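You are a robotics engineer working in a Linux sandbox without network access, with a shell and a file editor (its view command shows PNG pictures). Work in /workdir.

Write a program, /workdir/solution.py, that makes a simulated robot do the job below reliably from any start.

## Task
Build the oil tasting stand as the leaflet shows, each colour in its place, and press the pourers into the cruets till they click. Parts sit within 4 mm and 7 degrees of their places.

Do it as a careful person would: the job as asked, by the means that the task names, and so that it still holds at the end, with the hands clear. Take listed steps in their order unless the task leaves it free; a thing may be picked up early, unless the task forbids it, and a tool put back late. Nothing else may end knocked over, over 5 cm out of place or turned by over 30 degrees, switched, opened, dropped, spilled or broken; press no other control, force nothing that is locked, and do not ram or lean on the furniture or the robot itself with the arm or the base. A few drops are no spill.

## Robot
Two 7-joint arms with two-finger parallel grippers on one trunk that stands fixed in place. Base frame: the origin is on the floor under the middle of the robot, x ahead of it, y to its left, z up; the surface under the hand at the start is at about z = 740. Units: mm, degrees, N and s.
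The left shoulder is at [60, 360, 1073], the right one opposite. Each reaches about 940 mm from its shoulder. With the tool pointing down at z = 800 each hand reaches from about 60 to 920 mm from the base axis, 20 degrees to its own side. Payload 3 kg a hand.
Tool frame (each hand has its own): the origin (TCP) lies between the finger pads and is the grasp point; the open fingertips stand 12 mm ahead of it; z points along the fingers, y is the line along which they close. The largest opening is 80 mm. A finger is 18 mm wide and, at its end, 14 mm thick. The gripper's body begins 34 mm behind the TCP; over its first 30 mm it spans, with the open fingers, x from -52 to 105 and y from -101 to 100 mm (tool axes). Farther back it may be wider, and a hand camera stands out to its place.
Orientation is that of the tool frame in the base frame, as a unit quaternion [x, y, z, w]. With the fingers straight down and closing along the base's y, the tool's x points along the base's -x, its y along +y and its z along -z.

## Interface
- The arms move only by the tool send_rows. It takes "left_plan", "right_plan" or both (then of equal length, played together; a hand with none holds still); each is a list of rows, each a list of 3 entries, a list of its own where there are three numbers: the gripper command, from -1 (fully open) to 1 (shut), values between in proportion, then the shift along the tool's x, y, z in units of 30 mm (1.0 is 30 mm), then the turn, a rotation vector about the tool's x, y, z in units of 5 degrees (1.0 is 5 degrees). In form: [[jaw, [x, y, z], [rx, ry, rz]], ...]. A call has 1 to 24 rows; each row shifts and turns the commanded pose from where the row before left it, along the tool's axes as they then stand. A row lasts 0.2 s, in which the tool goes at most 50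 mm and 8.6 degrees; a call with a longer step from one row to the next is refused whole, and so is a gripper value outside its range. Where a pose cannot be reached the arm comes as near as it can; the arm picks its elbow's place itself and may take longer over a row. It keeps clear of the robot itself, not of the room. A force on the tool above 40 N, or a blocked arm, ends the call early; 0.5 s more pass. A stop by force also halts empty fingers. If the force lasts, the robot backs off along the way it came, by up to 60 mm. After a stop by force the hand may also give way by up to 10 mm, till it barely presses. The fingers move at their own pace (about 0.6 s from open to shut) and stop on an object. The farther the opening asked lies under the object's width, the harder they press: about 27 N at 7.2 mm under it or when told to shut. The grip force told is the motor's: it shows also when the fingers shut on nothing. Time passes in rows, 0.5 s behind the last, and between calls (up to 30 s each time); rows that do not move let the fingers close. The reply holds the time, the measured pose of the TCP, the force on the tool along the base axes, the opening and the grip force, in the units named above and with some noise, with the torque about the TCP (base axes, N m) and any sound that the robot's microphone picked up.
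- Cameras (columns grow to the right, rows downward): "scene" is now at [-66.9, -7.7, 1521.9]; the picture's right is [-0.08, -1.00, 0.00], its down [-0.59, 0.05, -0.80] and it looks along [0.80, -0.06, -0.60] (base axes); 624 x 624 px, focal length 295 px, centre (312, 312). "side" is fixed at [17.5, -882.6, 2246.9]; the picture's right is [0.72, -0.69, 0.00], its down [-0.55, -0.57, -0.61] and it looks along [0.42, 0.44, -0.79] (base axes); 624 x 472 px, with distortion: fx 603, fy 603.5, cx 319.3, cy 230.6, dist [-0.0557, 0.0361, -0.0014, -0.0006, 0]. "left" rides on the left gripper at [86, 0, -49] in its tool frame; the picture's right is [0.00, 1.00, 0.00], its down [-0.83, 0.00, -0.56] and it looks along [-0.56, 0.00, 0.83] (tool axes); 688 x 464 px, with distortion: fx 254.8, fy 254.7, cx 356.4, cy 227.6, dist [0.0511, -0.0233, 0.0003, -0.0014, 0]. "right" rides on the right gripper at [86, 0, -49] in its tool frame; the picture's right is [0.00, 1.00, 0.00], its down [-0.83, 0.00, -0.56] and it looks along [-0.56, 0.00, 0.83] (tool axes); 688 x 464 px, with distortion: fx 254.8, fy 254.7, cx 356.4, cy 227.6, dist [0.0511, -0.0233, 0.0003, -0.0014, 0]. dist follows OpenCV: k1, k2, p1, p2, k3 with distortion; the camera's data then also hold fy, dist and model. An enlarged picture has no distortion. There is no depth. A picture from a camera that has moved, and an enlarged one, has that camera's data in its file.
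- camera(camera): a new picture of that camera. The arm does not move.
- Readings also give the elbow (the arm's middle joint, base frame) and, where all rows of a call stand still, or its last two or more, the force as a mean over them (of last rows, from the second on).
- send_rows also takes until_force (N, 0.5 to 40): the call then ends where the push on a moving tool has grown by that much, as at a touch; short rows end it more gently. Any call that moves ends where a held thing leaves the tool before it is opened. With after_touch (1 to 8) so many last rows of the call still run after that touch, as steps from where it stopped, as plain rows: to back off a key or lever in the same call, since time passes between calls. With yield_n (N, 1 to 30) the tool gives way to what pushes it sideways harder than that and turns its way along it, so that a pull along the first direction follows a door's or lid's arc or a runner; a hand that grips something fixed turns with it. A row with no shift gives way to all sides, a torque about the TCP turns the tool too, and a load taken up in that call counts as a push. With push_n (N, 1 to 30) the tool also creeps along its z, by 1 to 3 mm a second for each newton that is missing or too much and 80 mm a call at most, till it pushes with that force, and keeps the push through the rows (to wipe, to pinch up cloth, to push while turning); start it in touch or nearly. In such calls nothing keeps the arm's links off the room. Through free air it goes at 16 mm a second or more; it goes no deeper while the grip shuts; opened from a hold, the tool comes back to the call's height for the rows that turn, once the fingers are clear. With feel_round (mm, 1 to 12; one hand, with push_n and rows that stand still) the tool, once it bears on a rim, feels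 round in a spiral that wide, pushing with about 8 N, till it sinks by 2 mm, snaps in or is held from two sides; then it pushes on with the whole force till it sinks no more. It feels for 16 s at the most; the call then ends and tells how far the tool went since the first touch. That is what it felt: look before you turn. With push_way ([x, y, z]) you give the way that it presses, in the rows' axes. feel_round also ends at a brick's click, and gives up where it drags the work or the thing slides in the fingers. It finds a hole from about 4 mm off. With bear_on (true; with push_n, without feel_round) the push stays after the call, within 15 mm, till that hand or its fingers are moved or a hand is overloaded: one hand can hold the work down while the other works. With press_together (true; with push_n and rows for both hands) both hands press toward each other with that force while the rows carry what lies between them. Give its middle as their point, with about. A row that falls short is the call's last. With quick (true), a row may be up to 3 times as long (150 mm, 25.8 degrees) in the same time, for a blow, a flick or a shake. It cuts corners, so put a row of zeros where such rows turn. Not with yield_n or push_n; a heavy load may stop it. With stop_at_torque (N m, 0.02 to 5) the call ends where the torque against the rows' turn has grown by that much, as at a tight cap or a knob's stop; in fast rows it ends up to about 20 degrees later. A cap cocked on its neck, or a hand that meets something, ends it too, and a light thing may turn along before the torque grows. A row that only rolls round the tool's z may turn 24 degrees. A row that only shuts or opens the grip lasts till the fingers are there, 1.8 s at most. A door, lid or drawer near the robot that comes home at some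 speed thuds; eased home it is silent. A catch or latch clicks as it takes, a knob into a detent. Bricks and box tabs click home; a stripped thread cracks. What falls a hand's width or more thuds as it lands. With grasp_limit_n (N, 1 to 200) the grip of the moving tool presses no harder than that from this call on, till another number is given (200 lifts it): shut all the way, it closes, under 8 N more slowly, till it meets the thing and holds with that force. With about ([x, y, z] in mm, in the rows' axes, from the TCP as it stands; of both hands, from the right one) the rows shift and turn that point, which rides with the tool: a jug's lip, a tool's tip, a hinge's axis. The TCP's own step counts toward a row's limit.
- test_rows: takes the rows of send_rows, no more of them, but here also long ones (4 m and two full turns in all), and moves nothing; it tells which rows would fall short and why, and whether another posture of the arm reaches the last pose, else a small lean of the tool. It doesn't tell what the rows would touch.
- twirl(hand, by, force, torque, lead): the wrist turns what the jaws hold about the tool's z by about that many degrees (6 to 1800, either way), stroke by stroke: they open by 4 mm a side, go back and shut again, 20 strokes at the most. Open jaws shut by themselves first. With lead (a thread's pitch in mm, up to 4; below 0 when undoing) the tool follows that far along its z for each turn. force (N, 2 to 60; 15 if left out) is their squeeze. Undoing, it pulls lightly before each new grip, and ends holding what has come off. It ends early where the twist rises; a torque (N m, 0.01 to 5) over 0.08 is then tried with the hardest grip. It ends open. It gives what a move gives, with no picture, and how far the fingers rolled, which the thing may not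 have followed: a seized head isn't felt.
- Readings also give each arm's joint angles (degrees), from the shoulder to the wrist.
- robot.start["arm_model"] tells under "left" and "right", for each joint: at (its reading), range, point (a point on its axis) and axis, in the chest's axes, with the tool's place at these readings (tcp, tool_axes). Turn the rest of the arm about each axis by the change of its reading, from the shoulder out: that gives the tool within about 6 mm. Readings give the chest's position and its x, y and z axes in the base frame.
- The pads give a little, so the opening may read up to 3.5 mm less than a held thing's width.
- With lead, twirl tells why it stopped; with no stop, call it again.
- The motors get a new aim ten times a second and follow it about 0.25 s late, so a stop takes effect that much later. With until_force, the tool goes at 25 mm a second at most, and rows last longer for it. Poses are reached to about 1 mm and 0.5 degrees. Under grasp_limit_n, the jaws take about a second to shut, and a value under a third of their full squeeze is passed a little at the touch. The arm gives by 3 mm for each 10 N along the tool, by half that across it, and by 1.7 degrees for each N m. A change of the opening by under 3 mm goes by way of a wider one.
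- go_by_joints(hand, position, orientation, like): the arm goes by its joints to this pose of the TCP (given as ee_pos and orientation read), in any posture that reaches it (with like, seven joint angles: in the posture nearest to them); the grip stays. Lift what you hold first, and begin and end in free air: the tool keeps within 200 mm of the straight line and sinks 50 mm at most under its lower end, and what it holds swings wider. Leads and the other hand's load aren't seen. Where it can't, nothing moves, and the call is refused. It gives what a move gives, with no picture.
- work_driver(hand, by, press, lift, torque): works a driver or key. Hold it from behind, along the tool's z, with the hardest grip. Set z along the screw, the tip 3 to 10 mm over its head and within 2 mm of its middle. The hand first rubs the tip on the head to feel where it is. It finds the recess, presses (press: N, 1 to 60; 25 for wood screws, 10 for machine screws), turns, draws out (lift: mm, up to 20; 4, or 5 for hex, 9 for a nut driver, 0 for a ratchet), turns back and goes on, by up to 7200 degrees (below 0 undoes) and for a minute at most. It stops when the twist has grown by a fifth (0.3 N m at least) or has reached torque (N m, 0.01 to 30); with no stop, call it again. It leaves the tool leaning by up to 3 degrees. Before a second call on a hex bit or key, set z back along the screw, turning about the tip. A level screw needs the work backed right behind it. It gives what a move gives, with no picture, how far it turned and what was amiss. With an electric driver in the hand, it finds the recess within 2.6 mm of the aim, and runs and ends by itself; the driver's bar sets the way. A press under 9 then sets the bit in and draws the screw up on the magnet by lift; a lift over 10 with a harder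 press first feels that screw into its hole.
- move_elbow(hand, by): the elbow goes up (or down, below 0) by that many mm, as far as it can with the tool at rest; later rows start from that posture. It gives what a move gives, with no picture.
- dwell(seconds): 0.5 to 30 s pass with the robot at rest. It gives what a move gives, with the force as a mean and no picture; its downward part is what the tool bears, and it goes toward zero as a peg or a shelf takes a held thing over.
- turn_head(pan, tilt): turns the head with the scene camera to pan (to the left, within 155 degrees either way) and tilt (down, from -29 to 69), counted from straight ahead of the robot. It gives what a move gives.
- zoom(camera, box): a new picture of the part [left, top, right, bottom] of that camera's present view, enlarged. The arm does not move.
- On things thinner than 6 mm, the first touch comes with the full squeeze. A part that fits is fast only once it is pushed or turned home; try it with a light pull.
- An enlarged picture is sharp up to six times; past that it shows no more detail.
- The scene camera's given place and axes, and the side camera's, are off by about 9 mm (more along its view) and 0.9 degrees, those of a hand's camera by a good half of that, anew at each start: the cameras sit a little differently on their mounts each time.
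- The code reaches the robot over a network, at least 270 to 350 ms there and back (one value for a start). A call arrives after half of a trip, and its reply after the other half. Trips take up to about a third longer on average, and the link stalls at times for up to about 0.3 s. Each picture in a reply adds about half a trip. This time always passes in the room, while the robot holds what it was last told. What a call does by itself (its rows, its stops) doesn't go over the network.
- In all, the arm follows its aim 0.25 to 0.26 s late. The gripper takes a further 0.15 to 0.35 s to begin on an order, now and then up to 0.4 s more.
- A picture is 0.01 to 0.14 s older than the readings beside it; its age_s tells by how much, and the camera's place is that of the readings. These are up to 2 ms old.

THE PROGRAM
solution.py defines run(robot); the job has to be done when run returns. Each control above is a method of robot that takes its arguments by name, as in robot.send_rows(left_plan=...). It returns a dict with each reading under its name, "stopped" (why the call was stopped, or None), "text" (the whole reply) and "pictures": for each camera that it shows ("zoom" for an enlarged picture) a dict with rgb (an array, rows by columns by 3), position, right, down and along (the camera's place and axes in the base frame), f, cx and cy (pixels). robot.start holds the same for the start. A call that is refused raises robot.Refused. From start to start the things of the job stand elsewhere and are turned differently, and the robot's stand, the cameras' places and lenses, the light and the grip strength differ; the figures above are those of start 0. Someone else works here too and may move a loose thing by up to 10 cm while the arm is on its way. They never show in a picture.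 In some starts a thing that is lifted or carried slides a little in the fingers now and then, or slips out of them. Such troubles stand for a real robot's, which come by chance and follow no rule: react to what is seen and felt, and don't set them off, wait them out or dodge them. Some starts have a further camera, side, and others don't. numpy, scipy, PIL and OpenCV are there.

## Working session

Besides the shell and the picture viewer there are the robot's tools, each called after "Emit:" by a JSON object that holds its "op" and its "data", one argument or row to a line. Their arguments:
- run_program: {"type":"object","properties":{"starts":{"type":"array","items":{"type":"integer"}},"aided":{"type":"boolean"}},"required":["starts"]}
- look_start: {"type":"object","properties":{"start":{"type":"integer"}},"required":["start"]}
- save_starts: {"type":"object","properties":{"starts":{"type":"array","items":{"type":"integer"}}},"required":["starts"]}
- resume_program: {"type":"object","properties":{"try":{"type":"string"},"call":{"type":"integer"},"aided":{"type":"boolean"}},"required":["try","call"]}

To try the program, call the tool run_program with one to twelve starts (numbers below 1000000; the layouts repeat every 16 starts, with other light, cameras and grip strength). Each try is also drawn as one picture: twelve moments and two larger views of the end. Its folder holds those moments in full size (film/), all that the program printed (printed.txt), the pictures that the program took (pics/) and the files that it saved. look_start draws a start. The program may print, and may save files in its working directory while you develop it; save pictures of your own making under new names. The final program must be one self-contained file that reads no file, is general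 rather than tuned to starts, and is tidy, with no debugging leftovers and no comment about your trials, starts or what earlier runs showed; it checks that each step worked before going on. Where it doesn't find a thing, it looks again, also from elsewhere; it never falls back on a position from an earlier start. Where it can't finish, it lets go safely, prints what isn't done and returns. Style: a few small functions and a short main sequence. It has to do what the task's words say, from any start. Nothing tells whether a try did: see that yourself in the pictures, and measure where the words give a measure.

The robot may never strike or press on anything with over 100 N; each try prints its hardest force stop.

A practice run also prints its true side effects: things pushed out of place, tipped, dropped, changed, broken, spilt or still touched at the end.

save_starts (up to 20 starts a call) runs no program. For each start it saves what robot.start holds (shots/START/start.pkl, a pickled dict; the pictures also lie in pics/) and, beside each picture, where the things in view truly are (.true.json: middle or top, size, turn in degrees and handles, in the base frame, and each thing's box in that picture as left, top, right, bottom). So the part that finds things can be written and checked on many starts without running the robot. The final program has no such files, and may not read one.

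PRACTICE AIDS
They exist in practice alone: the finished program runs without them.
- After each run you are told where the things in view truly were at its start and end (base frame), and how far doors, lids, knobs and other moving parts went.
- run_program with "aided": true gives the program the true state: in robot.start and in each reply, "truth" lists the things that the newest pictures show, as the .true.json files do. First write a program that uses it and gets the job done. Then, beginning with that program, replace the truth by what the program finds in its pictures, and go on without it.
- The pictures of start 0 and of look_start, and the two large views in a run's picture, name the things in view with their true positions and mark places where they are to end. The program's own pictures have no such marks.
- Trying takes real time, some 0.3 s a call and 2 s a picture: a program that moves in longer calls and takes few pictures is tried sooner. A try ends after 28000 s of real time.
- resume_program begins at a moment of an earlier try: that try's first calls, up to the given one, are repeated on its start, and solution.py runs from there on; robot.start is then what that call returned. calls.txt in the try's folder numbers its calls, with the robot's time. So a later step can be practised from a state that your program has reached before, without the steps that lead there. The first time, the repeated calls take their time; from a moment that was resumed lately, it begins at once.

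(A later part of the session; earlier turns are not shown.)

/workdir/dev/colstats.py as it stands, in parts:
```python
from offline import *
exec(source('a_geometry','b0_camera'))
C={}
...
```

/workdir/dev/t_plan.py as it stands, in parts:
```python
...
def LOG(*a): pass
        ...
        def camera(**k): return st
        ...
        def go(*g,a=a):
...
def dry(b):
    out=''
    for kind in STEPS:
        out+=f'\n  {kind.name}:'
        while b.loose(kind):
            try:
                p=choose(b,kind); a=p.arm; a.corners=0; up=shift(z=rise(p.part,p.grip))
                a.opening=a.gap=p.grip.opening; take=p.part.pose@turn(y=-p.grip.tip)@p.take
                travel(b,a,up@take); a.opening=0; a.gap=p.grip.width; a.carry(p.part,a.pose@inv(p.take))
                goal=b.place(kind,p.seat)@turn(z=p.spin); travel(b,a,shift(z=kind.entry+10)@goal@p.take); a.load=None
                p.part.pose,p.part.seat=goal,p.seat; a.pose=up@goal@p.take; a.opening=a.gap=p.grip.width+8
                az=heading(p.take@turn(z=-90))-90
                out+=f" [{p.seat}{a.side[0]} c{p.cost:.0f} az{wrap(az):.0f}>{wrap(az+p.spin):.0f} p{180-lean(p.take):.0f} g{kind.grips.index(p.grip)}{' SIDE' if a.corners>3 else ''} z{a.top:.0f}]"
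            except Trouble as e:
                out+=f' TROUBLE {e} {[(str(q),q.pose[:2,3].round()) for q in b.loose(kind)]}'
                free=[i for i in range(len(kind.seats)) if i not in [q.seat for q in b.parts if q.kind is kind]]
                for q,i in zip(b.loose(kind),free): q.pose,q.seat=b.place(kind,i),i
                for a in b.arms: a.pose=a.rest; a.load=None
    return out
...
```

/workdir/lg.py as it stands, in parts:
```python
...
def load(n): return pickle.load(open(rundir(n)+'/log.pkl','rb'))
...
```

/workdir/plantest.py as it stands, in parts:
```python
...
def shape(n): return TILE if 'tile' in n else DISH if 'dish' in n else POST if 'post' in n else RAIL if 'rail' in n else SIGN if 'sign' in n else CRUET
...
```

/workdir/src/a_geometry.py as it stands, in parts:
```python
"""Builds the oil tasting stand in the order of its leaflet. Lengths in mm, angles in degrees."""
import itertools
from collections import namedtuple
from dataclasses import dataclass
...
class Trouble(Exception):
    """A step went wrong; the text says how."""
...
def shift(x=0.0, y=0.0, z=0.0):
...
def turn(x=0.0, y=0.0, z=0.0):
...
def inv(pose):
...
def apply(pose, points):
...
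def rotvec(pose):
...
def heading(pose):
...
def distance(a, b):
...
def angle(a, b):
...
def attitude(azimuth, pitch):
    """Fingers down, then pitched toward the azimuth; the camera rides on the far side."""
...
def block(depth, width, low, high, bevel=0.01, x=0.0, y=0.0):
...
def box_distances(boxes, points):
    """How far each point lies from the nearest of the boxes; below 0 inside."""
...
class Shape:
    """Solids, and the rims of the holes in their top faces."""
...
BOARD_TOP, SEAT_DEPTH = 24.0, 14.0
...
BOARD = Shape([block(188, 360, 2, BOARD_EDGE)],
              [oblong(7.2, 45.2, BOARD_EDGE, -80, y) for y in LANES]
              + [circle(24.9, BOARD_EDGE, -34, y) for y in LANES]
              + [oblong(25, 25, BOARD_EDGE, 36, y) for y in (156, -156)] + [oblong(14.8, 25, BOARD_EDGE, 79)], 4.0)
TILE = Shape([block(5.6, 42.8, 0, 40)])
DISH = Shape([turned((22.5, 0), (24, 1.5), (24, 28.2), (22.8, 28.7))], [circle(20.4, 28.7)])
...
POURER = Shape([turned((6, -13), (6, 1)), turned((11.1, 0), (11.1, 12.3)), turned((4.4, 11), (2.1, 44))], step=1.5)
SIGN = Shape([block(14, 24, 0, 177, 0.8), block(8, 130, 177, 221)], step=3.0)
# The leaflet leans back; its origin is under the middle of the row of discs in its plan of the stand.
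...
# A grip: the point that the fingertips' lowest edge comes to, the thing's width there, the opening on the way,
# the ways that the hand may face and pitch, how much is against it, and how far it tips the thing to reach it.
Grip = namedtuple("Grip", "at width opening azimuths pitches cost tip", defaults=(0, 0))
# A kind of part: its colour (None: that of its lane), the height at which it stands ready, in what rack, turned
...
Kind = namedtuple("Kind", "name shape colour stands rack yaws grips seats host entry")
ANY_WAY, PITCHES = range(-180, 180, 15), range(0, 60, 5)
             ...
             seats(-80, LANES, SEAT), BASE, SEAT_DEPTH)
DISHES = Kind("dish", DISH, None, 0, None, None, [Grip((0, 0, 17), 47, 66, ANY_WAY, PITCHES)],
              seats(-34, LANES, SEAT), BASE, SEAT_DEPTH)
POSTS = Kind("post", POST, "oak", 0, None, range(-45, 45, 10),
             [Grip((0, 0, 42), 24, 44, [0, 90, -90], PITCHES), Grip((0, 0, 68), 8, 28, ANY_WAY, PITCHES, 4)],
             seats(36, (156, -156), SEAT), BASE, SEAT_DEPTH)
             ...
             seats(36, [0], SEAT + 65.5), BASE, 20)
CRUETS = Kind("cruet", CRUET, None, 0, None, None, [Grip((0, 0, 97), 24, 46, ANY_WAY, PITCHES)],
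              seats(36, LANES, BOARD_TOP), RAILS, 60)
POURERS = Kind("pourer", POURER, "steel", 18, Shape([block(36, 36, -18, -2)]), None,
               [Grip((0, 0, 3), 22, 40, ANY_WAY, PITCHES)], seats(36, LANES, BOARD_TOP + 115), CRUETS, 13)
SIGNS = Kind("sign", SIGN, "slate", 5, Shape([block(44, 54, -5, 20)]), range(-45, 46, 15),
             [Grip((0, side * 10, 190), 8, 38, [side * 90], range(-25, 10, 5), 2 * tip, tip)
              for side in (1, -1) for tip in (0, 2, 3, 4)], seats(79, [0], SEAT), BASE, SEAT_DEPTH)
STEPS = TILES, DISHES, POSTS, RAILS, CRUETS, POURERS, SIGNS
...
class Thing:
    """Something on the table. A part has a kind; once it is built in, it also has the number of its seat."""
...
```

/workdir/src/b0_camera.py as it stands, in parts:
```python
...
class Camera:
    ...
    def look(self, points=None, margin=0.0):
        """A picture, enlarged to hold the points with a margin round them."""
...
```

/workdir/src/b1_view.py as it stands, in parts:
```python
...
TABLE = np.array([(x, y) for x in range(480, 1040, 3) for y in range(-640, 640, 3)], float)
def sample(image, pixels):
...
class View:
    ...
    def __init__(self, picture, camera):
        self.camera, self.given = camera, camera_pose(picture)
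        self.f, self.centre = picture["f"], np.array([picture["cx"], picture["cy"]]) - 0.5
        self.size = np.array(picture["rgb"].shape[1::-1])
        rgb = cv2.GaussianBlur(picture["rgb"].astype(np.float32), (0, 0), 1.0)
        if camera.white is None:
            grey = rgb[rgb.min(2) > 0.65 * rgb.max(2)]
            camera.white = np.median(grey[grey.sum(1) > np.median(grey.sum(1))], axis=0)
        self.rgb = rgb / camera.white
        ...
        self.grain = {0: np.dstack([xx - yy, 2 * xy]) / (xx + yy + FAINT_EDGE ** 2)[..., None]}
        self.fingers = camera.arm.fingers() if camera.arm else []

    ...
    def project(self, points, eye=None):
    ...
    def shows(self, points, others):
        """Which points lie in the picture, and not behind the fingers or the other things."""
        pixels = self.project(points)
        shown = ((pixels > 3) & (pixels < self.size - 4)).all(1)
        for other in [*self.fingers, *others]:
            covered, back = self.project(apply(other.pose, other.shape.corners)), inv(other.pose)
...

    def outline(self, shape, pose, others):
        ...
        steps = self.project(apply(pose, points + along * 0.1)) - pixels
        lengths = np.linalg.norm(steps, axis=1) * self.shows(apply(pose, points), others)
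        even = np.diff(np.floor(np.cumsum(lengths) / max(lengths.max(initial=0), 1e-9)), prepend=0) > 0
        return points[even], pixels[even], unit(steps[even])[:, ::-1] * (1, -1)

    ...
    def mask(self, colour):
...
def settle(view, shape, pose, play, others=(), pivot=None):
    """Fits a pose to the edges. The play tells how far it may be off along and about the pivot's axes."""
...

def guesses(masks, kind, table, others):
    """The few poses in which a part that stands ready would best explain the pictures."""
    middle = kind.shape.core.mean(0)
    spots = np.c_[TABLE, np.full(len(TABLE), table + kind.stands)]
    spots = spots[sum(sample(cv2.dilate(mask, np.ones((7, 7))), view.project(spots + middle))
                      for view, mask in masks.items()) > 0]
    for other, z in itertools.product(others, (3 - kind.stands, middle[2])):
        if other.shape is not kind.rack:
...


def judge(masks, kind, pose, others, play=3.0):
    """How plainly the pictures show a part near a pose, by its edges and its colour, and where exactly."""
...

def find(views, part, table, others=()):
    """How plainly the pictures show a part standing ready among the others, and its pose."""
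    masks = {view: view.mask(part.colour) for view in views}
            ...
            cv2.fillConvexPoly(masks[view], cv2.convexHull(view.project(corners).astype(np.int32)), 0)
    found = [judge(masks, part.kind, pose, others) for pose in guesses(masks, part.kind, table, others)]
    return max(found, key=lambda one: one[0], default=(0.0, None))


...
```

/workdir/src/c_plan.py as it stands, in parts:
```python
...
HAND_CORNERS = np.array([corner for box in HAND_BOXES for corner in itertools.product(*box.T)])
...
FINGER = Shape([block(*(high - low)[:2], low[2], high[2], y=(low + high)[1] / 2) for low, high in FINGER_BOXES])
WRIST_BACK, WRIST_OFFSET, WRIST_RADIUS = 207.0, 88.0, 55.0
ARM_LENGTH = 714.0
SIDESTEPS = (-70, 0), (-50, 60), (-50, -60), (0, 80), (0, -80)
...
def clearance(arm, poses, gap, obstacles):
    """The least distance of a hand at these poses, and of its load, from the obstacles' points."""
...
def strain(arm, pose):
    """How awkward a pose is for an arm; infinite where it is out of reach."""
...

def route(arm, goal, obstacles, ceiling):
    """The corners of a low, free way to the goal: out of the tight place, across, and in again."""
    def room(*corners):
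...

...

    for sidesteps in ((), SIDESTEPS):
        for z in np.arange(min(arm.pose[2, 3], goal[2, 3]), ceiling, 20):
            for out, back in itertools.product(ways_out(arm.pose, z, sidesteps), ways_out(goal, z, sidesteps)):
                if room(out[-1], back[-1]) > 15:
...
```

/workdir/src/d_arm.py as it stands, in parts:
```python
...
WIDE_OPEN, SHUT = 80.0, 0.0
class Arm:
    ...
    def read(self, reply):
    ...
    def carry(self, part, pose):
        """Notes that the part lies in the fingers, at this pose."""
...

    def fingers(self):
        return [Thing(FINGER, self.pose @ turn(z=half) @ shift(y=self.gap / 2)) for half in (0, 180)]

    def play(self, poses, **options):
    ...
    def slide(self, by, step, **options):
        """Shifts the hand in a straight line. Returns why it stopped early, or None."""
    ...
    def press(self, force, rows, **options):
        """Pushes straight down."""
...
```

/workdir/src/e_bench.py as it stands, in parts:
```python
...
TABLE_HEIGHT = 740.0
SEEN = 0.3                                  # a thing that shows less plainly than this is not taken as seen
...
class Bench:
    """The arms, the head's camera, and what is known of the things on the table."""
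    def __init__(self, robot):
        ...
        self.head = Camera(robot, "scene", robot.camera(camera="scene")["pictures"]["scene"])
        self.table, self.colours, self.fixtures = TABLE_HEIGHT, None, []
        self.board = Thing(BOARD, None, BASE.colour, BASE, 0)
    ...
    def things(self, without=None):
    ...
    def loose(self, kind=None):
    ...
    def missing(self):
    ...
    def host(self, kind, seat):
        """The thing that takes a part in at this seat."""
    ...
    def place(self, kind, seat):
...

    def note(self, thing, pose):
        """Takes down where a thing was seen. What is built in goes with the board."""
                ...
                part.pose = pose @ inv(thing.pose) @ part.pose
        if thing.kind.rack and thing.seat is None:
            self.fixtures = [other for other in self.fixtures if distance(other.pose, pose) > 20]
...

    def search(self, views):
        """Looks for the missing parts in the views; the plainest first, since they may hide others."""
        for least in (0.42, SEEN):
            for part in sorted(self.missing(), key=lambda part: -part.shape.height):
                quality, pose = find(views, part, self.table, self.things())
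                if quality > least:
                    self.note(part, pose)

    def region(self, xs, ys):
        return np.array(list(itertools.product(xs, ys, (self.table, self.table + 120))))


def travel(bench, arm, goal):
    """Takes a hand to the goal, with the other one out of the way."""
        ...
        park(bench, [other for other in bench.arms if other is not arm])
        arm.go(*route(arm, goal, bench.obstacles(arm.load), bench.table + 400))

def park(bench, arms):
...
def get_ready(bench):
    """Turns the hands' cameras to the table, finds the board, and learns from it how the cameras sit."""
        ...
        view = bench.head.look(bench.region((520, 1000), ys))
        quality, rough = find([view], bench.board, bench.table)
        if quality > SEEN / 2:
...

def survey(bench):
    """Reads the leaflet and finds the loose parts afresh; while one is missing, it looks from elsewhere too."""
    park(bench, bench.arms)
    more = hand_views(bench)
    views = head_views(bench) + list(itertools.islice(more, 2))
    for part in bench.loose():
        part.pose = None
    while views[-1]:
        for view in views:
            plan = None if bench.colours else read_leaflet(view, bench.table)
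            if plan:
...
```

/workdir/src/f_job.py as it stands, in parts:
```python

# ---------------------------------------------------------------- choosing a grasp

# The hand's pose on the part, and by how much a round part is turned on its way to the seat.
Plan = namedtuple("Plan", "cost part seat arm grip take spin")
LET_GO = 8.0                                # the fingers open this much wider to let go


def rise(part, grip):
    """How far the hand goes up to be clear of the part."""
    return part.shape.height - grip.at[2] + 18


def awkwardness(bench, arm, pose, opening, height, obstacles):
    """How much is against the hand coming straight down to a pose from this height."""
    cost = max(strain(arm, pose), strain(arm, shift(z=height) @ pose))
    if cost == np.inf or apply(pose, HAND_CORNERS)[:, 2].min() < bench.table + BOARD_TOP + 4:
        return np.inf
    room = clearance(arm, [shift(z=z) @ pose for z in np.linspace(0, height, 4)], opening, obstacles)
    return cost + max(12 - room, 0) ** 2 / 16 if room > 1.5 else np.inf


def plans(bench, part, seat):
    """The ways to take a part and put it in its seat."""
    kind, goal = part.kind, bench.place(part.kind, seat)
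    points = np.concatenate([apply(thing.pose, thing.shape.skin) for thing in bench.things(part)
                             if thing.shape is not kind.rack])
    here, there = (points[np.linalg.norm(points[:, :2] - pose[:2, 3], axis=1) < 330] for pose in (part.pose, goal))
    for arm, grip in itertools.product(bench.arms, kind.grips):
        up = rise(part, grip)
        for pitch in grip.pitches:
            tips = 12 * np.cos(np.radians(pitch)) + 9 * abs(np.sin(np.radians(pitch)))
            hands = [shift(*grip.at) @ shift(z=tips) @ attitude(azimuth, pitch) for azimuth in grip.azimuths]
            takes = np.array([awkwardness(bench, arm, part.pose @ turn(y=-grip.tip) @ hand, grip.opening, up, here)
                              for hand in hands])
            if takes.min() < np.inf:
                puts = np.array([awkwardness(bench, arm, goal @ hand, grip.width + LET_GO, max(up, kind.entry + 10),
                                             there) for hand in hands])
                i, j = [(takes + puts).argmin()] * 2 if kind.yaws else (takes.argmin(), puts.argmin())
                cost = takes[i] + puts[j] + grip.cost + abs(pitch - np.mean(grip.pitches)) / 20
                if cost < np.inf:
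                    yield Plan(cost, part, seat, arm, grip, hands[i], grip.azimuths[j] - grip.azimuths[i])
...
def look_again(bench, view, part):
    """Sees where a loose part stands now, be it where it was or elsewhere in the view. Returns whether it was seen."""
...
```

View /workdir/v/a.png

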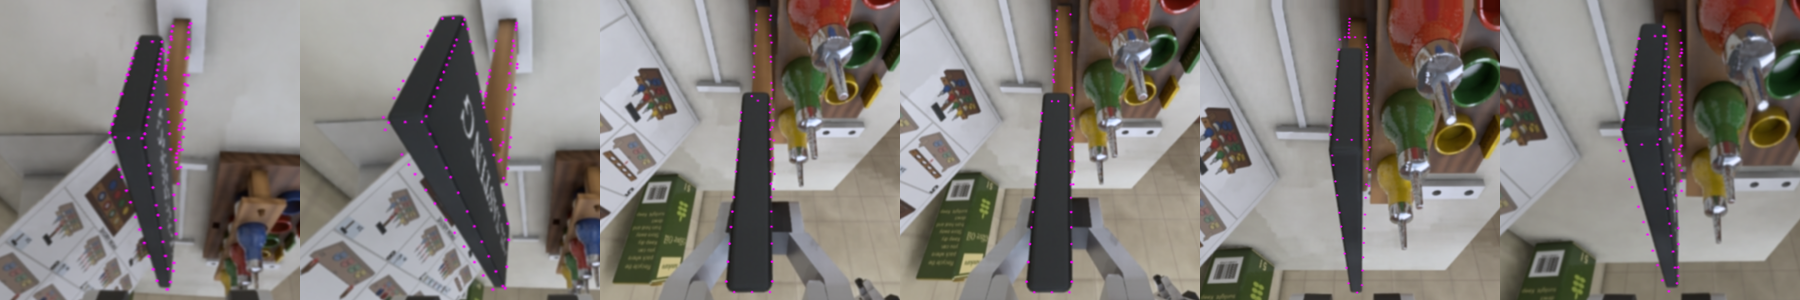

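```bash
cd /workdir && export OMP_NUM_THREADS=1 OPENBLAS_NUM_THREADS=1; rm -f v/a.png; python3 dev/notes.py "
n=(12,107); tell(n,name='green cruet',tags=('gone','nb','plan'))
ims=[overlay(n,c,'gone') for c in (195,273)]
b=restore(n,note_at(n,273,'gone')); v=b.rig.view(273); ims.append(cv2.cvtColor((v.mask('green')*255).astype(np.uint8),8))
ims.append(overlay((12,102),52,'gone'))
sheet(ims,2,.8)
tell((12,106),360,380,tags=('trouble','plan','pre','gone'))
for e in notes((12,106)):
    if e['tag']=='trouble': print([six(p) for k,c,p,s in e['state']['things'] if k in('sign','board')])
" | cut -c1-150
```

```text
199 gone green cruet (0.25) d(5.3 -3.5 0.0) r(0.0 0.0 0.0) 
199 nb green cruet (0.24) d(-11.7 3.1 0.0) r(0.0 0.0 0.0) vsT(-11.6 2.7 -0.6) 
201 gone green cruet (0.20) d(-0.0 -1.7 0.0) r(0.0 0.0 0.0) 
201 nb green cruet (0.26) d(12.3 -6.4 0.0) r(0.0 0.0 0.0) vsT(12.5 -6.9 -0.6) 
237 nb green cruet (0.49) d(-0.2 -0.9 0.0) r(0.0 0.0 0.0) vsT(-0.1 -1.4 -0.6) 
256 gone green cruet (0.13) d(3.5 1.5 0.0) r(0.0 0.0 0.0) 
256 nb green cruet (0.31) d(-11.8 -7.1 0.0) r(0.0 0.0 0.0) vsT(-11.8 -8.6 -0.6) 
258 nb green cruet (0.32) d(-0.2 -0.2 0.0) r(0.0 0.0 0.0) vsT(-12.0 -8.8 -0.6) 
273 plan green cruet (0.23)(732 272 739) left (0, 0, 97) 0 [ -0. -25.  -0.] -15
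275 gone green cruet (0.17) d(-1.1 5.2 0.0) r(0.0 0.0 0.0) 
275 nb green cruet (0.61) d(12.3 8.1 0.0) r(0.0 0.0 0.0) vsT(0.3 -0.6 -0.6) 
275 plan green cruet (0.25)(744 280 739) left (0, 0, 97) 0 [ -0. -25.  -0.] -15
277 nb green cruet (0.61) d(-0.3 0.1 0.0) r(0.0 0.0 0.0) vsT(-0.1 -0.5 -0.6) Traceback (most recent call last):
  File "/workdir/dev/notes.py", line 64, in <module>
    if __name__=='__main__': exec(sys.argv[1])
                             ~~~~^^^^^^^^^^^^^
  File "<string>", line 3, in <module>
  File "/workdir/dev/notes.py", line 37, in overlay
    b=restore(n,note_at(n,call,tag)); v=b.rig.view(call); im=(v.rgb*170).clip(0,255).astype(np.uint8)[:,:,::-1].copy()
                ~~~~~~~^^^^^^^^^^^^
  File "/workdir/dev/notes.py", line 35, in note_at
    def note_at(n,call,tag=None): return [e for e in notes(n) if e['call']==call and tag in(None,e['tag'])][-1]
                                         ~~~~~~~~~~~~~~~~~~~~~~~~~~~~~~~~~~~~~~~~~~~~~~~~~~~~~~~~~~~~~~~~~~^^^^
IndexError: list index out of range
```

View /workdir/v/a.png

```text
The path /workdir/v/a.png does not exist. Please provide a valid path.
```

```bash
cd /workdir && export OMP_NUM_THREADS=1 OPENBLAS_NUM_THREADS=1; rm -f v/a.png; python3 dev/notes.py "
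n=(12,107)
ims=[overlay(n,c,'gone') for c in (199,256)]
b=restore(n,note_at(n,256,'gone')); v=b.rig.view(256); ims.append(cv2.cvtColor((v.mask('green')*255).astype(np.uint8),8))
c=[e['call'] for e in notes((12,102)) if e['tag']=='gone'][0]
ims.append(overlay((12,102),c,'gone'))
sheet(ims,2,.8)
tell((12,106),360,380,tags=('trouble','plan','pre','gone'))
for e in notes((12,106)):
    if e['tag']=='trouble': print([six(p) for k,c,p,s in e['state']['things'] if k in('sign','board')])
" | cut -c1-150
```

```text
367 trouble None  no sign can be found and reached
379 plan slate sign (15.74)(862 -384 746) right (0, -10, 190) 3 [ 20.  20. -88.] 0
[array([719.28, -47.87, 740.57,   0.  ,   0.  ,   0.26]), array([ 869.06, -372.53,  745.57,    0.  ,    0.  ,   13.17])]
```

View /workdir/v/a.png

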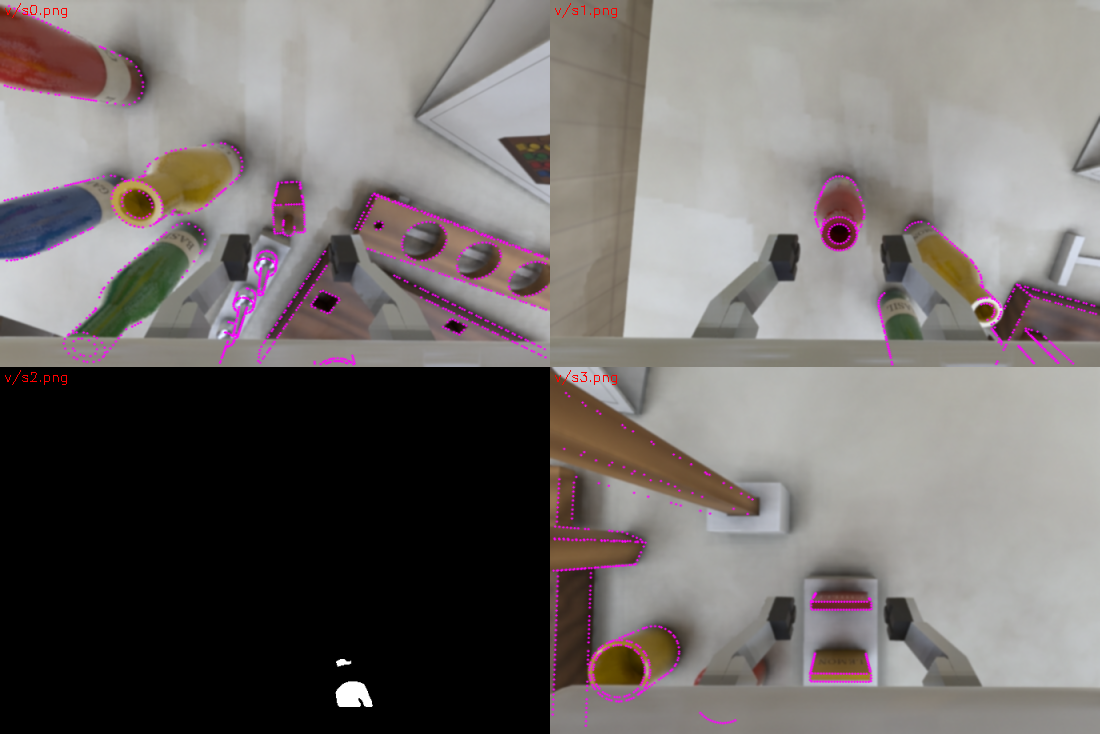

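```bash
cd /workdir && export OMP_NUM_THREADS=1 OPENBLAS_NUM_THREADS=1; python3 - <<'EOF'
def edit(name, *pairs):
    s=open(f'src/{name}.py').read()
    for a,b in pairs:
        assert s.count(a)==1,(name,a,s.count(a))
        s=s.replace(a,b)
    open(f'src/{name}.py','w').write(s)
edit('a_geometry',
 ('TILE = Shape([block(5.6, 42.8, 0, 40)])','TILE = Shape([block(5.6, 42.8, 0, 39.3)])'),
 ('block(14, 24, 0, 177, 0.8), block(8, 130, 177, 221)], step=3.0)','block(14, 24, 0, 179, 0.8), block(8, 130, 177, 221)])'),
 ('''# the ways that the hand may face and pitch, how much is against it, and how far it tips the thing to reach it.
Grip = namedtuple("Grip", "at width opening azimuths pitches cost tip", defaults=(0, 0))''',
  '''# the ways that the hand may face and pitch, how much is against it, how far it tips the thing to reach it,
# and whether it is firm enough to build the thing in.
Grip = namedtuple("Grip", "at width opening azimuths pitches cost tip firm", defaults=(0, 0, True))'''),
 ('''DISHES = Kind("dish", DISH, None, 0, None, None, [Grip((0, 0, 17), 47, 66, ANY_WAY, PITCHES)],
''','''DISHES = Kind("dish", DISH, None, 0, None, None,
              [Grip((0, 0, 17), 47, 66, ANY_WAY, PITCHES), Grip((0, 0, 17), 47, 55, ANY_WAY, PITCHES, 3)],
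'''),
 ('Grip((0, 0, 68), 8, 28, ANY_WAY, PITCHES, 4)','Grip((0, 0, 68), 8, 28, ANY_WAY, PITCHES, 2, 0, False)'),
 ('Grip((0, 0, 97), 24','Grip((0, 0, 99), 24'))
edit('b1_view',
 ('self.fingers = camera.arm.fingers() if camera.arm else []','self.hand = camera.arm.hand() if camera.arm else []'),
 ('not behind the fingers or the other things','not behind the hand or the other things'),
 ('[*self.fingers, *others]','[*self.hand, *others]'),
 ('''        lengths = np.linalg.norm(steps, axis=1) * self.shows(apply(pose, points), others)
''','''        depths = apply(inv(self.eye) @ pose, points)[:, 2]
        lengths = np.linalg.norm(steps, axis=1) * depths * self.shows(apply(pose, points), others)
'''),
 ('''def guesses(masks, kind, table, others):
    """The few poses in which a part that stands ready would best explain the pictures."""''',
  '''def guesses(masks, kind, level, others):
    """The few poses in which a part that stands upright at this level would best explain the pictures."""'''),
 ('np.full(len(TABLE), table + kind.stands)','np.full(len(TABLE), level)'),
 ('(3 - kind.stands, middle[2])','(10, middle[2])'),
 ('''def find(views, part, table, others=()):
    """How plainly the pictures show a part standing ready among the others, and its pose."""''',
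  '''def find(views, part, levels, others=(), likely=()):
    """How plainly the pictures show a part, standing at one of the levels or in a likely place, and its pose."""'''),
 ('''    found = [judge(masks, part.kind, pose, others) for pose in guesses(masks, part.kind, table, others)]
''','''    poses = [pose for level in levels for pose in guesses(masks, part.kind, level, others)]
    found = [judge(masks, part.kind, pose, others) for pose in [*likely, *poses]]
'''))
edit('c_plan',
 ('WRIST_BACK, WRIST_OFFSET','PALM = Shape([block(44, 204, -50, -34)], step=50.0)\nWRIST_BACK, WRIST_OFFSET'),
 ('''def route(arm, goal, obstacles, ceiling):
    """The corners of a low, free way to the goal: out of the tight place, across, and in again."""''',
  '''def route(arm, goal, obstacles, table):
    """The corners of a free way to the goal: out of the tight place, across, and in again. A load is kept low."""'''),
 ('''    for sidesteps in ((), SIDESTEPS):
        for z in np.arange(min(arm.pose[2, 3], goal[2, 3]), ceiling, 20):
''','''    heights = np.arange(min(arm.pose[2, 3], goal[2, 3]), table + 400, 20)
    for sidesteps in ((), SIDESTEPS):
        for z in sorted(heights, key=lambda z: z < table + 150 and not arm.load):
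'''))
edit('d_arm',
 ('''    def fingers(self):
        return [Thing(FINGER, self.pose @ turn(z=half) @ shift(y=self.gap / 2)) for half in (0, 180)]
''','''    def hand(self):
        fingers = [Thing(FINGER, self.pose @ turn(z=half) @ shift(y=self.gap / 2)) for half in (0, 180)]
        return [Thing(PALM, self.pose), *fingers]
'''))
s=open('src/e_bench.py').read()
s=s.replace('bench.table + 400','bench.table').replace('bench.board, bench.table)','bench.board, [bench.table])')
open('src/e_bench.py','w').write(s)
edit('e_bench',
 ('''    def note(self, thing, pose):''','''    def free_seats(self, kind):
        """From right to left."""
        taken = [part.seat for part in self.parts if part.kind is kind]
        return [seat for seat in reversed(range(len(kind.seats))) if seat not in taken]

    def in_rack(self, thing, pose):
        return thing.kind.rack and abs(pose[2, 3] - self.table - thing.kind.stands) < 2

    def note(self, thing, pose):'''),
 ('if thing.kind.rack and thing.seat is None:','if self.in_rack(thing, pose):'),
 ('''    def search(self, views):
        """Looks for the missing parts in the views; the plainest first, since they may hide others."""
        for least in (0.42, SEEN):
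            for part in sorted(self.missing(), key=lambda part: -part.shape.height):
                quality, pose = find(views, part, self.table, self.things())
''','''    def search(self, views):
        """Looks for the missing parts; the plainest first, since they may hide others."""
        for least in (0.42, SEEN):
            for part in sorted(self.missing(), key=lambda part: -part.shape.height):
                levels, seats = {part.kind.stands}, []
                if part.kind is self.step:
                    levels |= {0, BOARD_TOP}
                    seats = [self.place(part.kind, seat) for seat in self.free_seats(part.kind)]
                quality, pose = find(views, part, [self.table + z for z in levels], self.things(), seats)
                LOG('search', part, quality, pose, None)
'''),
 ('self.table, self.colours, self.fixtures = TABLE_HEIGHT, None, []','self.table, self.colours, self.step, self.fixtures = TABLE_HEIGHT, None, None, []'),
 ('''def survey(bench):
    """Reads the leaflet and finds the loose parts afresh; while one is missing, it looks from elsewhere too."""
''','''def look_again(bench, views, thing):
    """Sees where a thing stands now, be it where it was or elsewhere in the views. Returns whether it was seen."""
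    others = bench.things(thing)
    quality, pose = judge({view: view.mask(thing.colour) for view in views}, thing.kind, thing.pose, others, 6)
    if quality < SEEN:
        LOG('gone', thing, quality, pose, thing.pose)
        quality, pose = find(views, thing, [thing.pose[2, 3]], others)
    LOG('pre', thing, quality, pose, thing.pose)
    if quality > SEEN:
        bench.note(thing, pose)
    return quality > SEEN


def survey(bench):
    """Reads the leaflet and finds the loose parts afresh; while one is missing, it looks from elsewhere too."""
'''),
 ('''    for part in bench.loose():
        part.pose = None
''','''    for part in bench.loose():
        part.pose = None
    if bench.step:
        look_again(bench, views, bench.board)
'''))
open('src/f_job.py','w').write('''

# ---------------------------------------------------------------- choosing a grasp

# Where a part is to go (a seat on the board, or else a spot on the table), the hand's pose on it,
# and by how much a round part is turned on its way.
Plan = namedtuple("Plan", "cost part seat spot arm grip take spin")
LET_GO = 8.0                                # the fingers open this much wider to let go
EASY, DETOUR = 9.0, 6.0                     # what an easy plan costs at most; what setting a part aside adds


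def rise(part, grip):
    """How far the hand goes up to be clear of the part."""
    return part.shape.height - grip.at[2] + 18


def awkwardness(bench, arm, pose, opening, height, obstacles):
    """How much is against the hand coming straight down to a pose from this height."""
    cost = max(strain(arm, pose), strain(arm, shift(z=height) @ pose))
    if cost == np.inf or apply(pose, HAND_CORNERS)[:, 2].min() < bench.table + BOARD_TOP + 4:
        return np.inf
    room = clearance(arm, [shift(z=z) @ pose for z in np.linspace(0, height, 4)], opening, obstacles)
    return cost + max(12 - room, 0) ** 2 / 16 if room > 2 else np.inf


def plans(bench, part, seat=None, spot=None):
    """The ways to take a part and put it in a seat, or down on a spot."""
    kind, goal = part.kind, bench.place(part.kind, seat) if spot is None else spot
    points = np.concatenate([apply(thing.pose, thing.shape.skin) for thing in bench.things(part)
                             if thing.shape is not kind.rack])
    here, there = (points[np.linalg.norm(points[:, :2] - pose[:2, 3], axis=1) < 330] for pose in (part.pose, goal))
    for arm, grip in itertools.product(bench.arms, kind.grips):
        up = rise(part, grip)
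        for pitch in grip.pitches if grip.firm or seat is None else ():
            tips = 12 * np.cos(np.radians(pitch)) + 9 * abs(np.sin(np.radians(pitch)))
            hands = [shift(*grip.at) @ shift(z=tips) @ attitude(azimuth, pitch) for azimuth in grip.azimuths]
            takes = np.array([awkwardness(bench, arm, part.pose @ turn(y=-grip.tip) @ hand, grip.opening, up, here)
                              for hand in hands])
            if takes.min() < np.inf:
                puts = np.array([awkwardness(bench, arm, goal @ hand, grip.width + LET_GO, max(up, kind.entry + 10),
                                             there) for hand in hands])
                i, j = [(takes + puts).argmin()] * 2 if kind.yaws else (takes.argmin(), puts.argmin())
                cost = takes[i] + puts[j] + grip.cost + abs(pitch - np.mean(grip.pitches)) / 20
                if cost < np.inf:
                    yield Plan(cost + DETOUR * (seat is None), part, seat, spot, arm, grip, hands[i],
                               grip.azimuths[j] - grip.azimuths[i])


def free_spots(bench, part):
    """A few clear places on the table, near the part and easy to reach."""
    obstacles = bench.obstacles(part)[:, :2]
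    spots = [shift(x, y, bench.table) for x in range(580, 741, 40) for y in range(-400, 401, 50)]
    room = {k: min(np.linalg.norm(obstacles - spot[:2, 3], axis=1).min(), 100) for k, spot in enumerate(spots)}
    clear = [k for k in room if room[k] > 45 and distance(spots[k], part.pose) > 40]
    return [spots[k] for k in sorted(clear, key=lambda k: distance(spots[k], part.pose) - 4 * room[k])[:3]]


def choose(bench, kind):
    """The next move of a step. Seats are filled from right to left; a part that is hard to get at is set aside."""
    parts, options = [part for part in bench.loose(kind) if part.pose is not None], []
    for seat, part in itertools.product(bench.free_seats(kind), parts):
        blocked = any(distance(other.pose, bench.place(kind, seat)) < 50 for other in parts if other is not part)
        if not blocked and part.colour == (kind.colour or bench.colours[seat]):
            options += plans(bench, part, seat)
        if part is parts[-1] and any(plan.cost < EASY for plan in options):
            break
    else:
        for part in parts if kind.stands == 0 else ():
            options += [plan for spot in free_spots(bench, part) for plan in plans(bench, part, spot=spot)
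                        if not (options and part in bench.set_aside)]
    if not options:
        raise Trouble(f"no {kind.name} can be found and reached")
    return min(options, key=lambda plan: plan.cost)


# ---------------------------------------------------------------- taking a part

def grasp(plan):
    return plan.part.pose @ turn(y=-plan.grip.tip) @ plan.take


def is_gone(bench, view, part):
    """Whether a place where a part should plainly show holds nothing of its colour."""
    core = apply(part.pose, part.shape.core)
    shown = view.shows(core, bench.things(part))
    return shown.mean() > 0.5 and sample(view.mask(part.colour), view.project(core))[shown].mean() < 0.05


def approach(bench, plan, wary):
    """Brings the open hand over the part and looks. Returns whether the part stands as it was thought to."""
    arm, part, expected = plan.arm, plan.part, plan.part.pose
    arm.opening = plan.grip.opening
    travel(bench, arm, shift(z=rise(part, plan.grip)) @ grasp(plan))
    view = arm.camera.look()
    if not look_again(bench, [view], part):
        raise Trouble(f"the {part} is not where it was")
    for other in bench.loose() if wary else ():
        if other is not part and other.pose is not None and distance(other.pose, part.pose) < 220:
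            if is_gone(bench, view, other):
                raise Trouble(f"the {other} is not where it was")
    return distance(part.pose, expected) < 5 and angle(part.pose, expected) < 10


def pick_up(plan):
    arm, part, grip, take = plan.arm, plan.part, plan.grip, grasp(plan)
    arm.go(shift(z=rise(part, grip) - 8) @ take)
    arm.slide((take - arm.pose)[:3, 3], 5, until_force=6)
    LOG('down', part, 0, arm.pose, take)
    if distance(arm.pose, take) > 4:
        raise Trouble(f"the fingers met something on their way down to the {part}")
    arm.grip(SHUT)
    if abs(arm.gap - grip.width) > 4:
        raise Trouble(f"the fingers did not close on the {part}")
    off = (inv(take) @ arm.pose)[:3, 3] * (1, 0, 1)
    arm.carry(part, arm.pose @ shift(*-off) @ inv(plan.take))
    arm.slide((0, 0, rise(part, grip)), 10)


# ---------------------------------------------------------------- putting it in

def check_hold(bench, arm, view):
    """Sees how the part lies in the fingers now: as before, slid down, or swung round."""
    part, others = arm.load, bench.things(arm.load)
    pivot = shift(*arm.pose[:3, 3]) @ turn(z=heading(arm.pose @ turn(z=-90)) + 90)
    swing, spin = min(120 / distance(arm.pose, part.pose), 2), 1.5 if part.kind.yaws else 0
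    fits = []
    for slid, play, doubt in ((0, (2, 1, 1, swing / 3, swing, spin), 0), (5, (2, 1, 3, swing / 3, swing, spin), 0.05),
                              (2, (5, 1, 10, 1, 15, spin), 0.12)):
        fit = settle(view, part.shape, shift(z=-slid) @ part.pose, play, others, pivot)
        fits.append((view.support(part.shape, fit, others) - doubt, fit))
    support, fit = max(fits, key=lambda one: one[0])
    LOG('hold', part, [one[0] for one in fits], fit, part.pose, (fits[1][1] - part.pose)[:3, 3].round(1))
    if support < SEEN:
        raise Trouble(f"it cannot be seen how the {part} lies in the fingers")
    arm.carry(part, fit)


def check_host(bench, host, place, view):
    """Sees where the thing that is to take a part in stands now."""
    others = bench.things(host)
    pose = settle(view, host.shape, host.pose, (4, 4, 0, 0, 0, 1 if host.kind.yaws else 0), others, place)
    support = view.support(host.shape, pose, others)
    LOG('host', host, support, pose @ inv(host.pose) @ place, place)
    if support < SEEN:
        raise Trouble(f"the {host} is not where it was")
    bench.note(host, pose)


def insert(arm, goal, entry):
    """Lowers the load into its place, feeling for the opening if it meets the rim. Returns whether it went in."""
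    def height():
        return arm.load.pose[2, 3] - goal[2, 3]

    arm.go(shift(z=entry + 7) @ goal @ inv(arm.hold))
    for above, gain in ((entry + 5, 1), (entry + 3, 0.6)):
        arm.slide((shift(z=above) @ goal - arm.load.pose)[:3, 3] * (gain, gain, 1), 5)
    LOG('aim', arm.load, 0, arm.load.pose, goal)
    arm.slide((0, 0, -height() - 5), 2, until_force=5)
    LOG('lowered', arm.load, 0, arm.load.pose, goal)
    if entry and height() > entry - 3:
        arm.press(7, 3, feel_round=2.5)
        LOG('felt', arm.load, 0, arm.load.pose, goal)
    if 1.5 + entry / 30 < height() < entry - 3:
        arm.press(7, int(np.clip(height() / 2, 8, 24)), yield_n=1)
        LOG('yield', arm.load, 0, arm.load.pose, goal)
    return height() < max(5, entry / 4)


def clicked(arm):
    return arm.heard.rfind("snap") > arm.heard.rfind("pop")


def let_go(plan):
    plan.arm.grip(max(plan.arm.gap, plan.grip.width) + LET_GO)
    plan.arm.slide((0, 0, rise(plan.part, plan.grip)), 15)


def set_down(bench, plan, spot):
    """Puts the load down on the table, or back where it was taken from."""
    arm, part = plan.arm, plan.part
    entry = part.kind.rack.height - part.shape.corners[:, 2].min() if bench.in_rack(part, spot) else 0
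    travel(bench, arm, shift(z=entry + 20) @ spot @ inv(arm.hold))
    with contextlib.suppress(Trouble):
        check_hold(bench, arm, arm.camera.look(apply(part.pose, part.shape.corners), 45))
    insert(arm, spot, entry)
    part.pose = spot
    let_go(plan)


def put_in(bench, plan):
    arm, part, kind = plan.arm, plan.part, plan.part.kind

    def goal():
        return bench.place(kind, plan.seat) @ turn(z=plan.spin)

    arm.heard, hover = "", shift(z=kind.entry + 12)
    for _ in range(5):
        travel(bench, arm, hover @ goal() @ inv(arm.hold))
        view = arm.camera.look(apply(part.pose, part.shape.corners), 45)
        check_hold(bench, arm, view)
        check_host(bench, bench.host(kind, plan.seat), goal(), view)
        if distance(part.pose, hover @ goal()) < 5 and angle(part.pose, goal()) < 4:
            if insert(arm, goal(), kind.entry):
                break
            arm.slide((0, 0, (hover @ goal() - part.pose)[2, 3]), 10)
    else:
        raise Trouble(f"the {part} does not go in")
    for force in (10, 18) if kind is POURERS else ():
        if not clicked(arm):
            arm.press(force, 8, yield_n=1)
            LOG('pressed', arm.load, force, arm.load.pose, goal())
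    let_go(plan)
    view, others = arm.camera.look(apply(part.pose, part.shape.corners), 25), bench.things(part)
    part.pose = settle(view, part.shape, goal(), (3, 3, 0, 0, 0, 1 if kind.yaws else 0), others)
    support = view.support(part.shape, part.pose, others)
    LOG('after', part, support, part.pose, goal(), arm.heard)
    if support < SEEN or distance(part.pose, goal()) > 5:
        raise Trouble(f"the {part} does not sit in its place")
    if kind is POURERS and not clicked(arm):
        raise Trouble(f"the {part} has not clicked")
    part.seat = plan.seat


def move(bench, plan):
    """Carries a plan out. Whatever happens, the hand ends empty and clear of the part."""
    origin = plan.part.pose
    try:
        pick_up(plan)
        if plan.spot is None:
            put_in(bench, plan)
        else:
            set_down(bench, plan, plan.spot @ turn(z=plan.spin))
            bench.set_aside.append(plan.part)
    except Trouble:
        if plan.arm.load:
            set_down(bench, plan, origin)
        else:
            let_go(plan)
        raise


def build(bench, kind):
    """One step of the leaflet: puts in all parts of a kind. After a trouble it looks round afresh."""
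    bench.step, troubles = kind, 0
    for _ in range(len(kind.seats) + 12):
        try:
            plan = choose(bench, kind)
            LOG('plan', plan.part, plan.cost, plan.part.pose, plan.spot, plan.arm.side, plan.grip.at, plan.grip.tip, rotvec(plan.take @ turn(x=180)).round(), plan.spin)
            if approach(bench, plan, wary=troubles < 2):
                move(bench, plan)
        except Trouble as trouble:
            print(f"Trouble: {trouble}.")
            LOG('trouble', None, 0, None, None, str(trouble))
            troubles += 1
            if troubles > 4:
                break
            survey(bench)
        if not bench.loose(kind):
            return
    raise Trouble(f"the {kind.name} step cannot be finished")


def run(robot):
    bench = Bench(robot)
    try:
        get_ready(bench)
        survey(bench)
        for kind in STEPS:
            build(bench, kind)
    except Trouble as trouble:
        print(f"Giving up: {trouble}.")
    park(bench, bench.arms)
    left = ", ".join(str(part) for part in bench.loose())
    print(f"Not done: {left}." if left else "The stand is built.")
''')
edit('a_geometry',('import itertools\n','import contextlib\nimport itertools\n'))
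edit('e_bench',('self.table, self.colours, self.step, self.fixtures = TABLE_HEIGHT, None, None, []','self.table, self.colours, self.step = TABLE_HEIGHT, None, None\n        self.fixtures, self.set_aside = [], []'))
s=open('dev/t_plan.py').read()
s=s.replace('''goal=b.place(kind,p.seat)@turn(z=p.spin);''','''goal=(b.place(kind,p.seat) if p.spot is None else p.spot)@turn(z=p.spin); b.set_aside+=[p.part]*(p.seat is None);''')
s=s.replace('''        while b.loose(kind):
''','''        while b.loose(kind):
            assert len(b.set_aside)<5
''')
s=s.replace('''out+=f" [{p.seat}{a.side[0]}''','''if p.cost>9 or p.seat is None or a.corners>3: out+=f" [{p.seat}{a.side[0]}''').replace("out+=f'\\n  {kind.name}:'","out+=f' {kind.name[:3]}:'")
open('dev/t_plan.py','w').write(s)
EOF
(python3 dev/t_plan.py 0 1 2 3 4 5 6 7 > v/o0.txt 2>&1 &  python3 dev/t_plan.py 8 9 10 11 12 13 14 15 > v/o1.txt 2>&1; wait); cat v/o0.txt v/o1.txt
```

```text
0 19  til: dis: pos: [Nonel c9 az30>30 p25 g1 z967] rai: cru: pou: sig: [0r c16 az-90>-90 p20 g6 z1058]
1 21  til: dis: pos: [Nonel c9 az30>30 p30 g1 z967] [Nonel c6 az0>0 p25 g0 z857] rai: cru: pou: sig: [0r c16 az-90>-90 p20 g6 z1058]
2 17  til: dis: TROUBLE no dish can be found and reached [('red dish', array([ 801., -382.]))] pos: rai: cru: pou: sig: [0r c16 az-90>-90 p20 g6 z1058]
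3 18  til: dis: pos: rai: cru: pou: sig: [0r c16 az-90>-90 p20 g6 z1058]
4 20  til: dis: pos: [Nonel c12 az0>0 p30 g1 z927] [Nonel c6 az0>0 p25 g0 z857] [Nonel c6 az0>0 p25 g0 z857] rai: cru: pou: sig: [0r c16 az-90>-90 p20 g6 z1058]
5 23  til: dis: [0r c2 az0>30 p20 g0 SIDE z841] pos: [Nonel c10 az30>30 p40 g1 z967] rai: cru: pou: sig: [0r c16 az-90>-90 p20 g6 z1058]
6 17  til: dis: pos: rai: cru: pou: sig: [0r c16 az-90>-90 p20 g6 z1058]
7 19  til: dis: pos: [Noner c12 az-30>-30 p55 g1 z856] rai: cru: pou: sig: [0r c16 az-90>-90 p20 g6 z1058]
8 21  til: dis: pos: [Nonel c10 az-15>-15 p15 g1 z946] [Noner c11 az-60>-60 p50 g1 z867] rai: cru: pou: sig: [0r c16 az-90>-90 p20 g6 z1058]
9 18  til: dis: TROUBLE no dish can be found and reached [('red dish', array([ 810., -374.]))] pos: rai: cru: pou: sig: [0r c16 az-90>-90 p20 g6 z1058]
10 17  til: dis: pos: rai: cru: pou: sig: [0r c16 az-90>-90 p20 g6 z1058]
11 20  til: dis: pos: rai: cru: pou: sig: [0r c16 az-90>-90 p20 g6 z1058]
12 20  til: dis: [2r c5 az-60>30 p25 g0 SIDE z841] pos: [1r c9 az-90>-90 p50 g0 z857] rai: cru: pou: sig: [0r c16 az-90>-90 p20 g6 z1058]
13 22  til: dis: pos: [Noner c10 az-30>-30 p40 g1 z867] rai: cru: pou: sig: [0r c16 az-90>-90 p20 g6 z1058]
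14 19  til: dis: pos: [Noner c12 az-60>-60 p55 g1 z856] rai: cru: pou: sig: [0r c16 az-90>-90 p20 g6 z1058]
15 18  til: dis: pos: rai: cru: pou: sig: [0r c16 az-90>-90 p20 g6 z1058]
```

```bash
cd /workdir && export OMP_NUM_THREADS=1 OPENBLAS_NUM_THREADS=1; python3 - <<'EOF'
s=open('src/f_job.py').read()
a='''    if cost == np.inf or apply(pose, HAND_CORNERS)[:, 2].min() < bench.table + BOARD_TOP + 4:
        return np.inf
'''
b='''    corners = apply(inv(bench.board.pose) @ pose, HAND_CORNERS)
    if cost == np.inf or min(corners[:, 2].min(), box_distances(BOARD.boxes, corners).min()) < 6:
        return np.inf
'''
assert a in s
open('src/f_job.py','w').write(s.replace(a,b))
s=open('dev/t_plan.py').read()
s=s.replace('''[{p.seat}{a.side[0]} c''','''[{p.seat}{a.side[0]}{was[:2,3].round()}{p.spot[:2,3] if p.seat is None else ''} c''').replace("a=p.arm; a.corners=0;","a=p.arm; a.corners=0; was=p.part.pose;").replace("if p.cost>9 or","if p.cost>9+9*(kind is SIGNS) or")
open('dev/t_plan.py','w').write(s)
EOF
(python3 dev/t_plan.py 1 2 > v/o0.txt 2>&1 &  python3 dev/t_plan.py 4 9 > v/o1.txt 2>&1; wait); cat v/o0.txt v/o1.txt
```

```text
1 25  til: dis: pos: [Nonel[850. 166.][580. 400.] c9 az30>30 p30 g1 z967] [Nonel[580. 400.][580. 300.] c6 az0>0 p25 g0 z857] rai: cru: pou: sig:
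2 23  til: dis: [Noner[ 801. -382.][ 740. -350.] c9 az0>-15 p45 g0 z896] pos: rai: cru: pou: sig:
4 22  til: dis: pos: [Nonel[900. 146.][620. 300.] c12 az0>0 p30 g1 z927] [Nonel[620. 300.][580. 350.] c6 az0>0 p25 g0 z857] [Nonel[580. 350.][580. 300.] c6 az0>0 p25 g0 z857] rai: cru: pou: sig:
9 22  til: dis: [Noner[ 810. -374.][ 740. -350.] c10 az0>-30 p50 g0 z896] pos: rai: cru: pou: sig:
```

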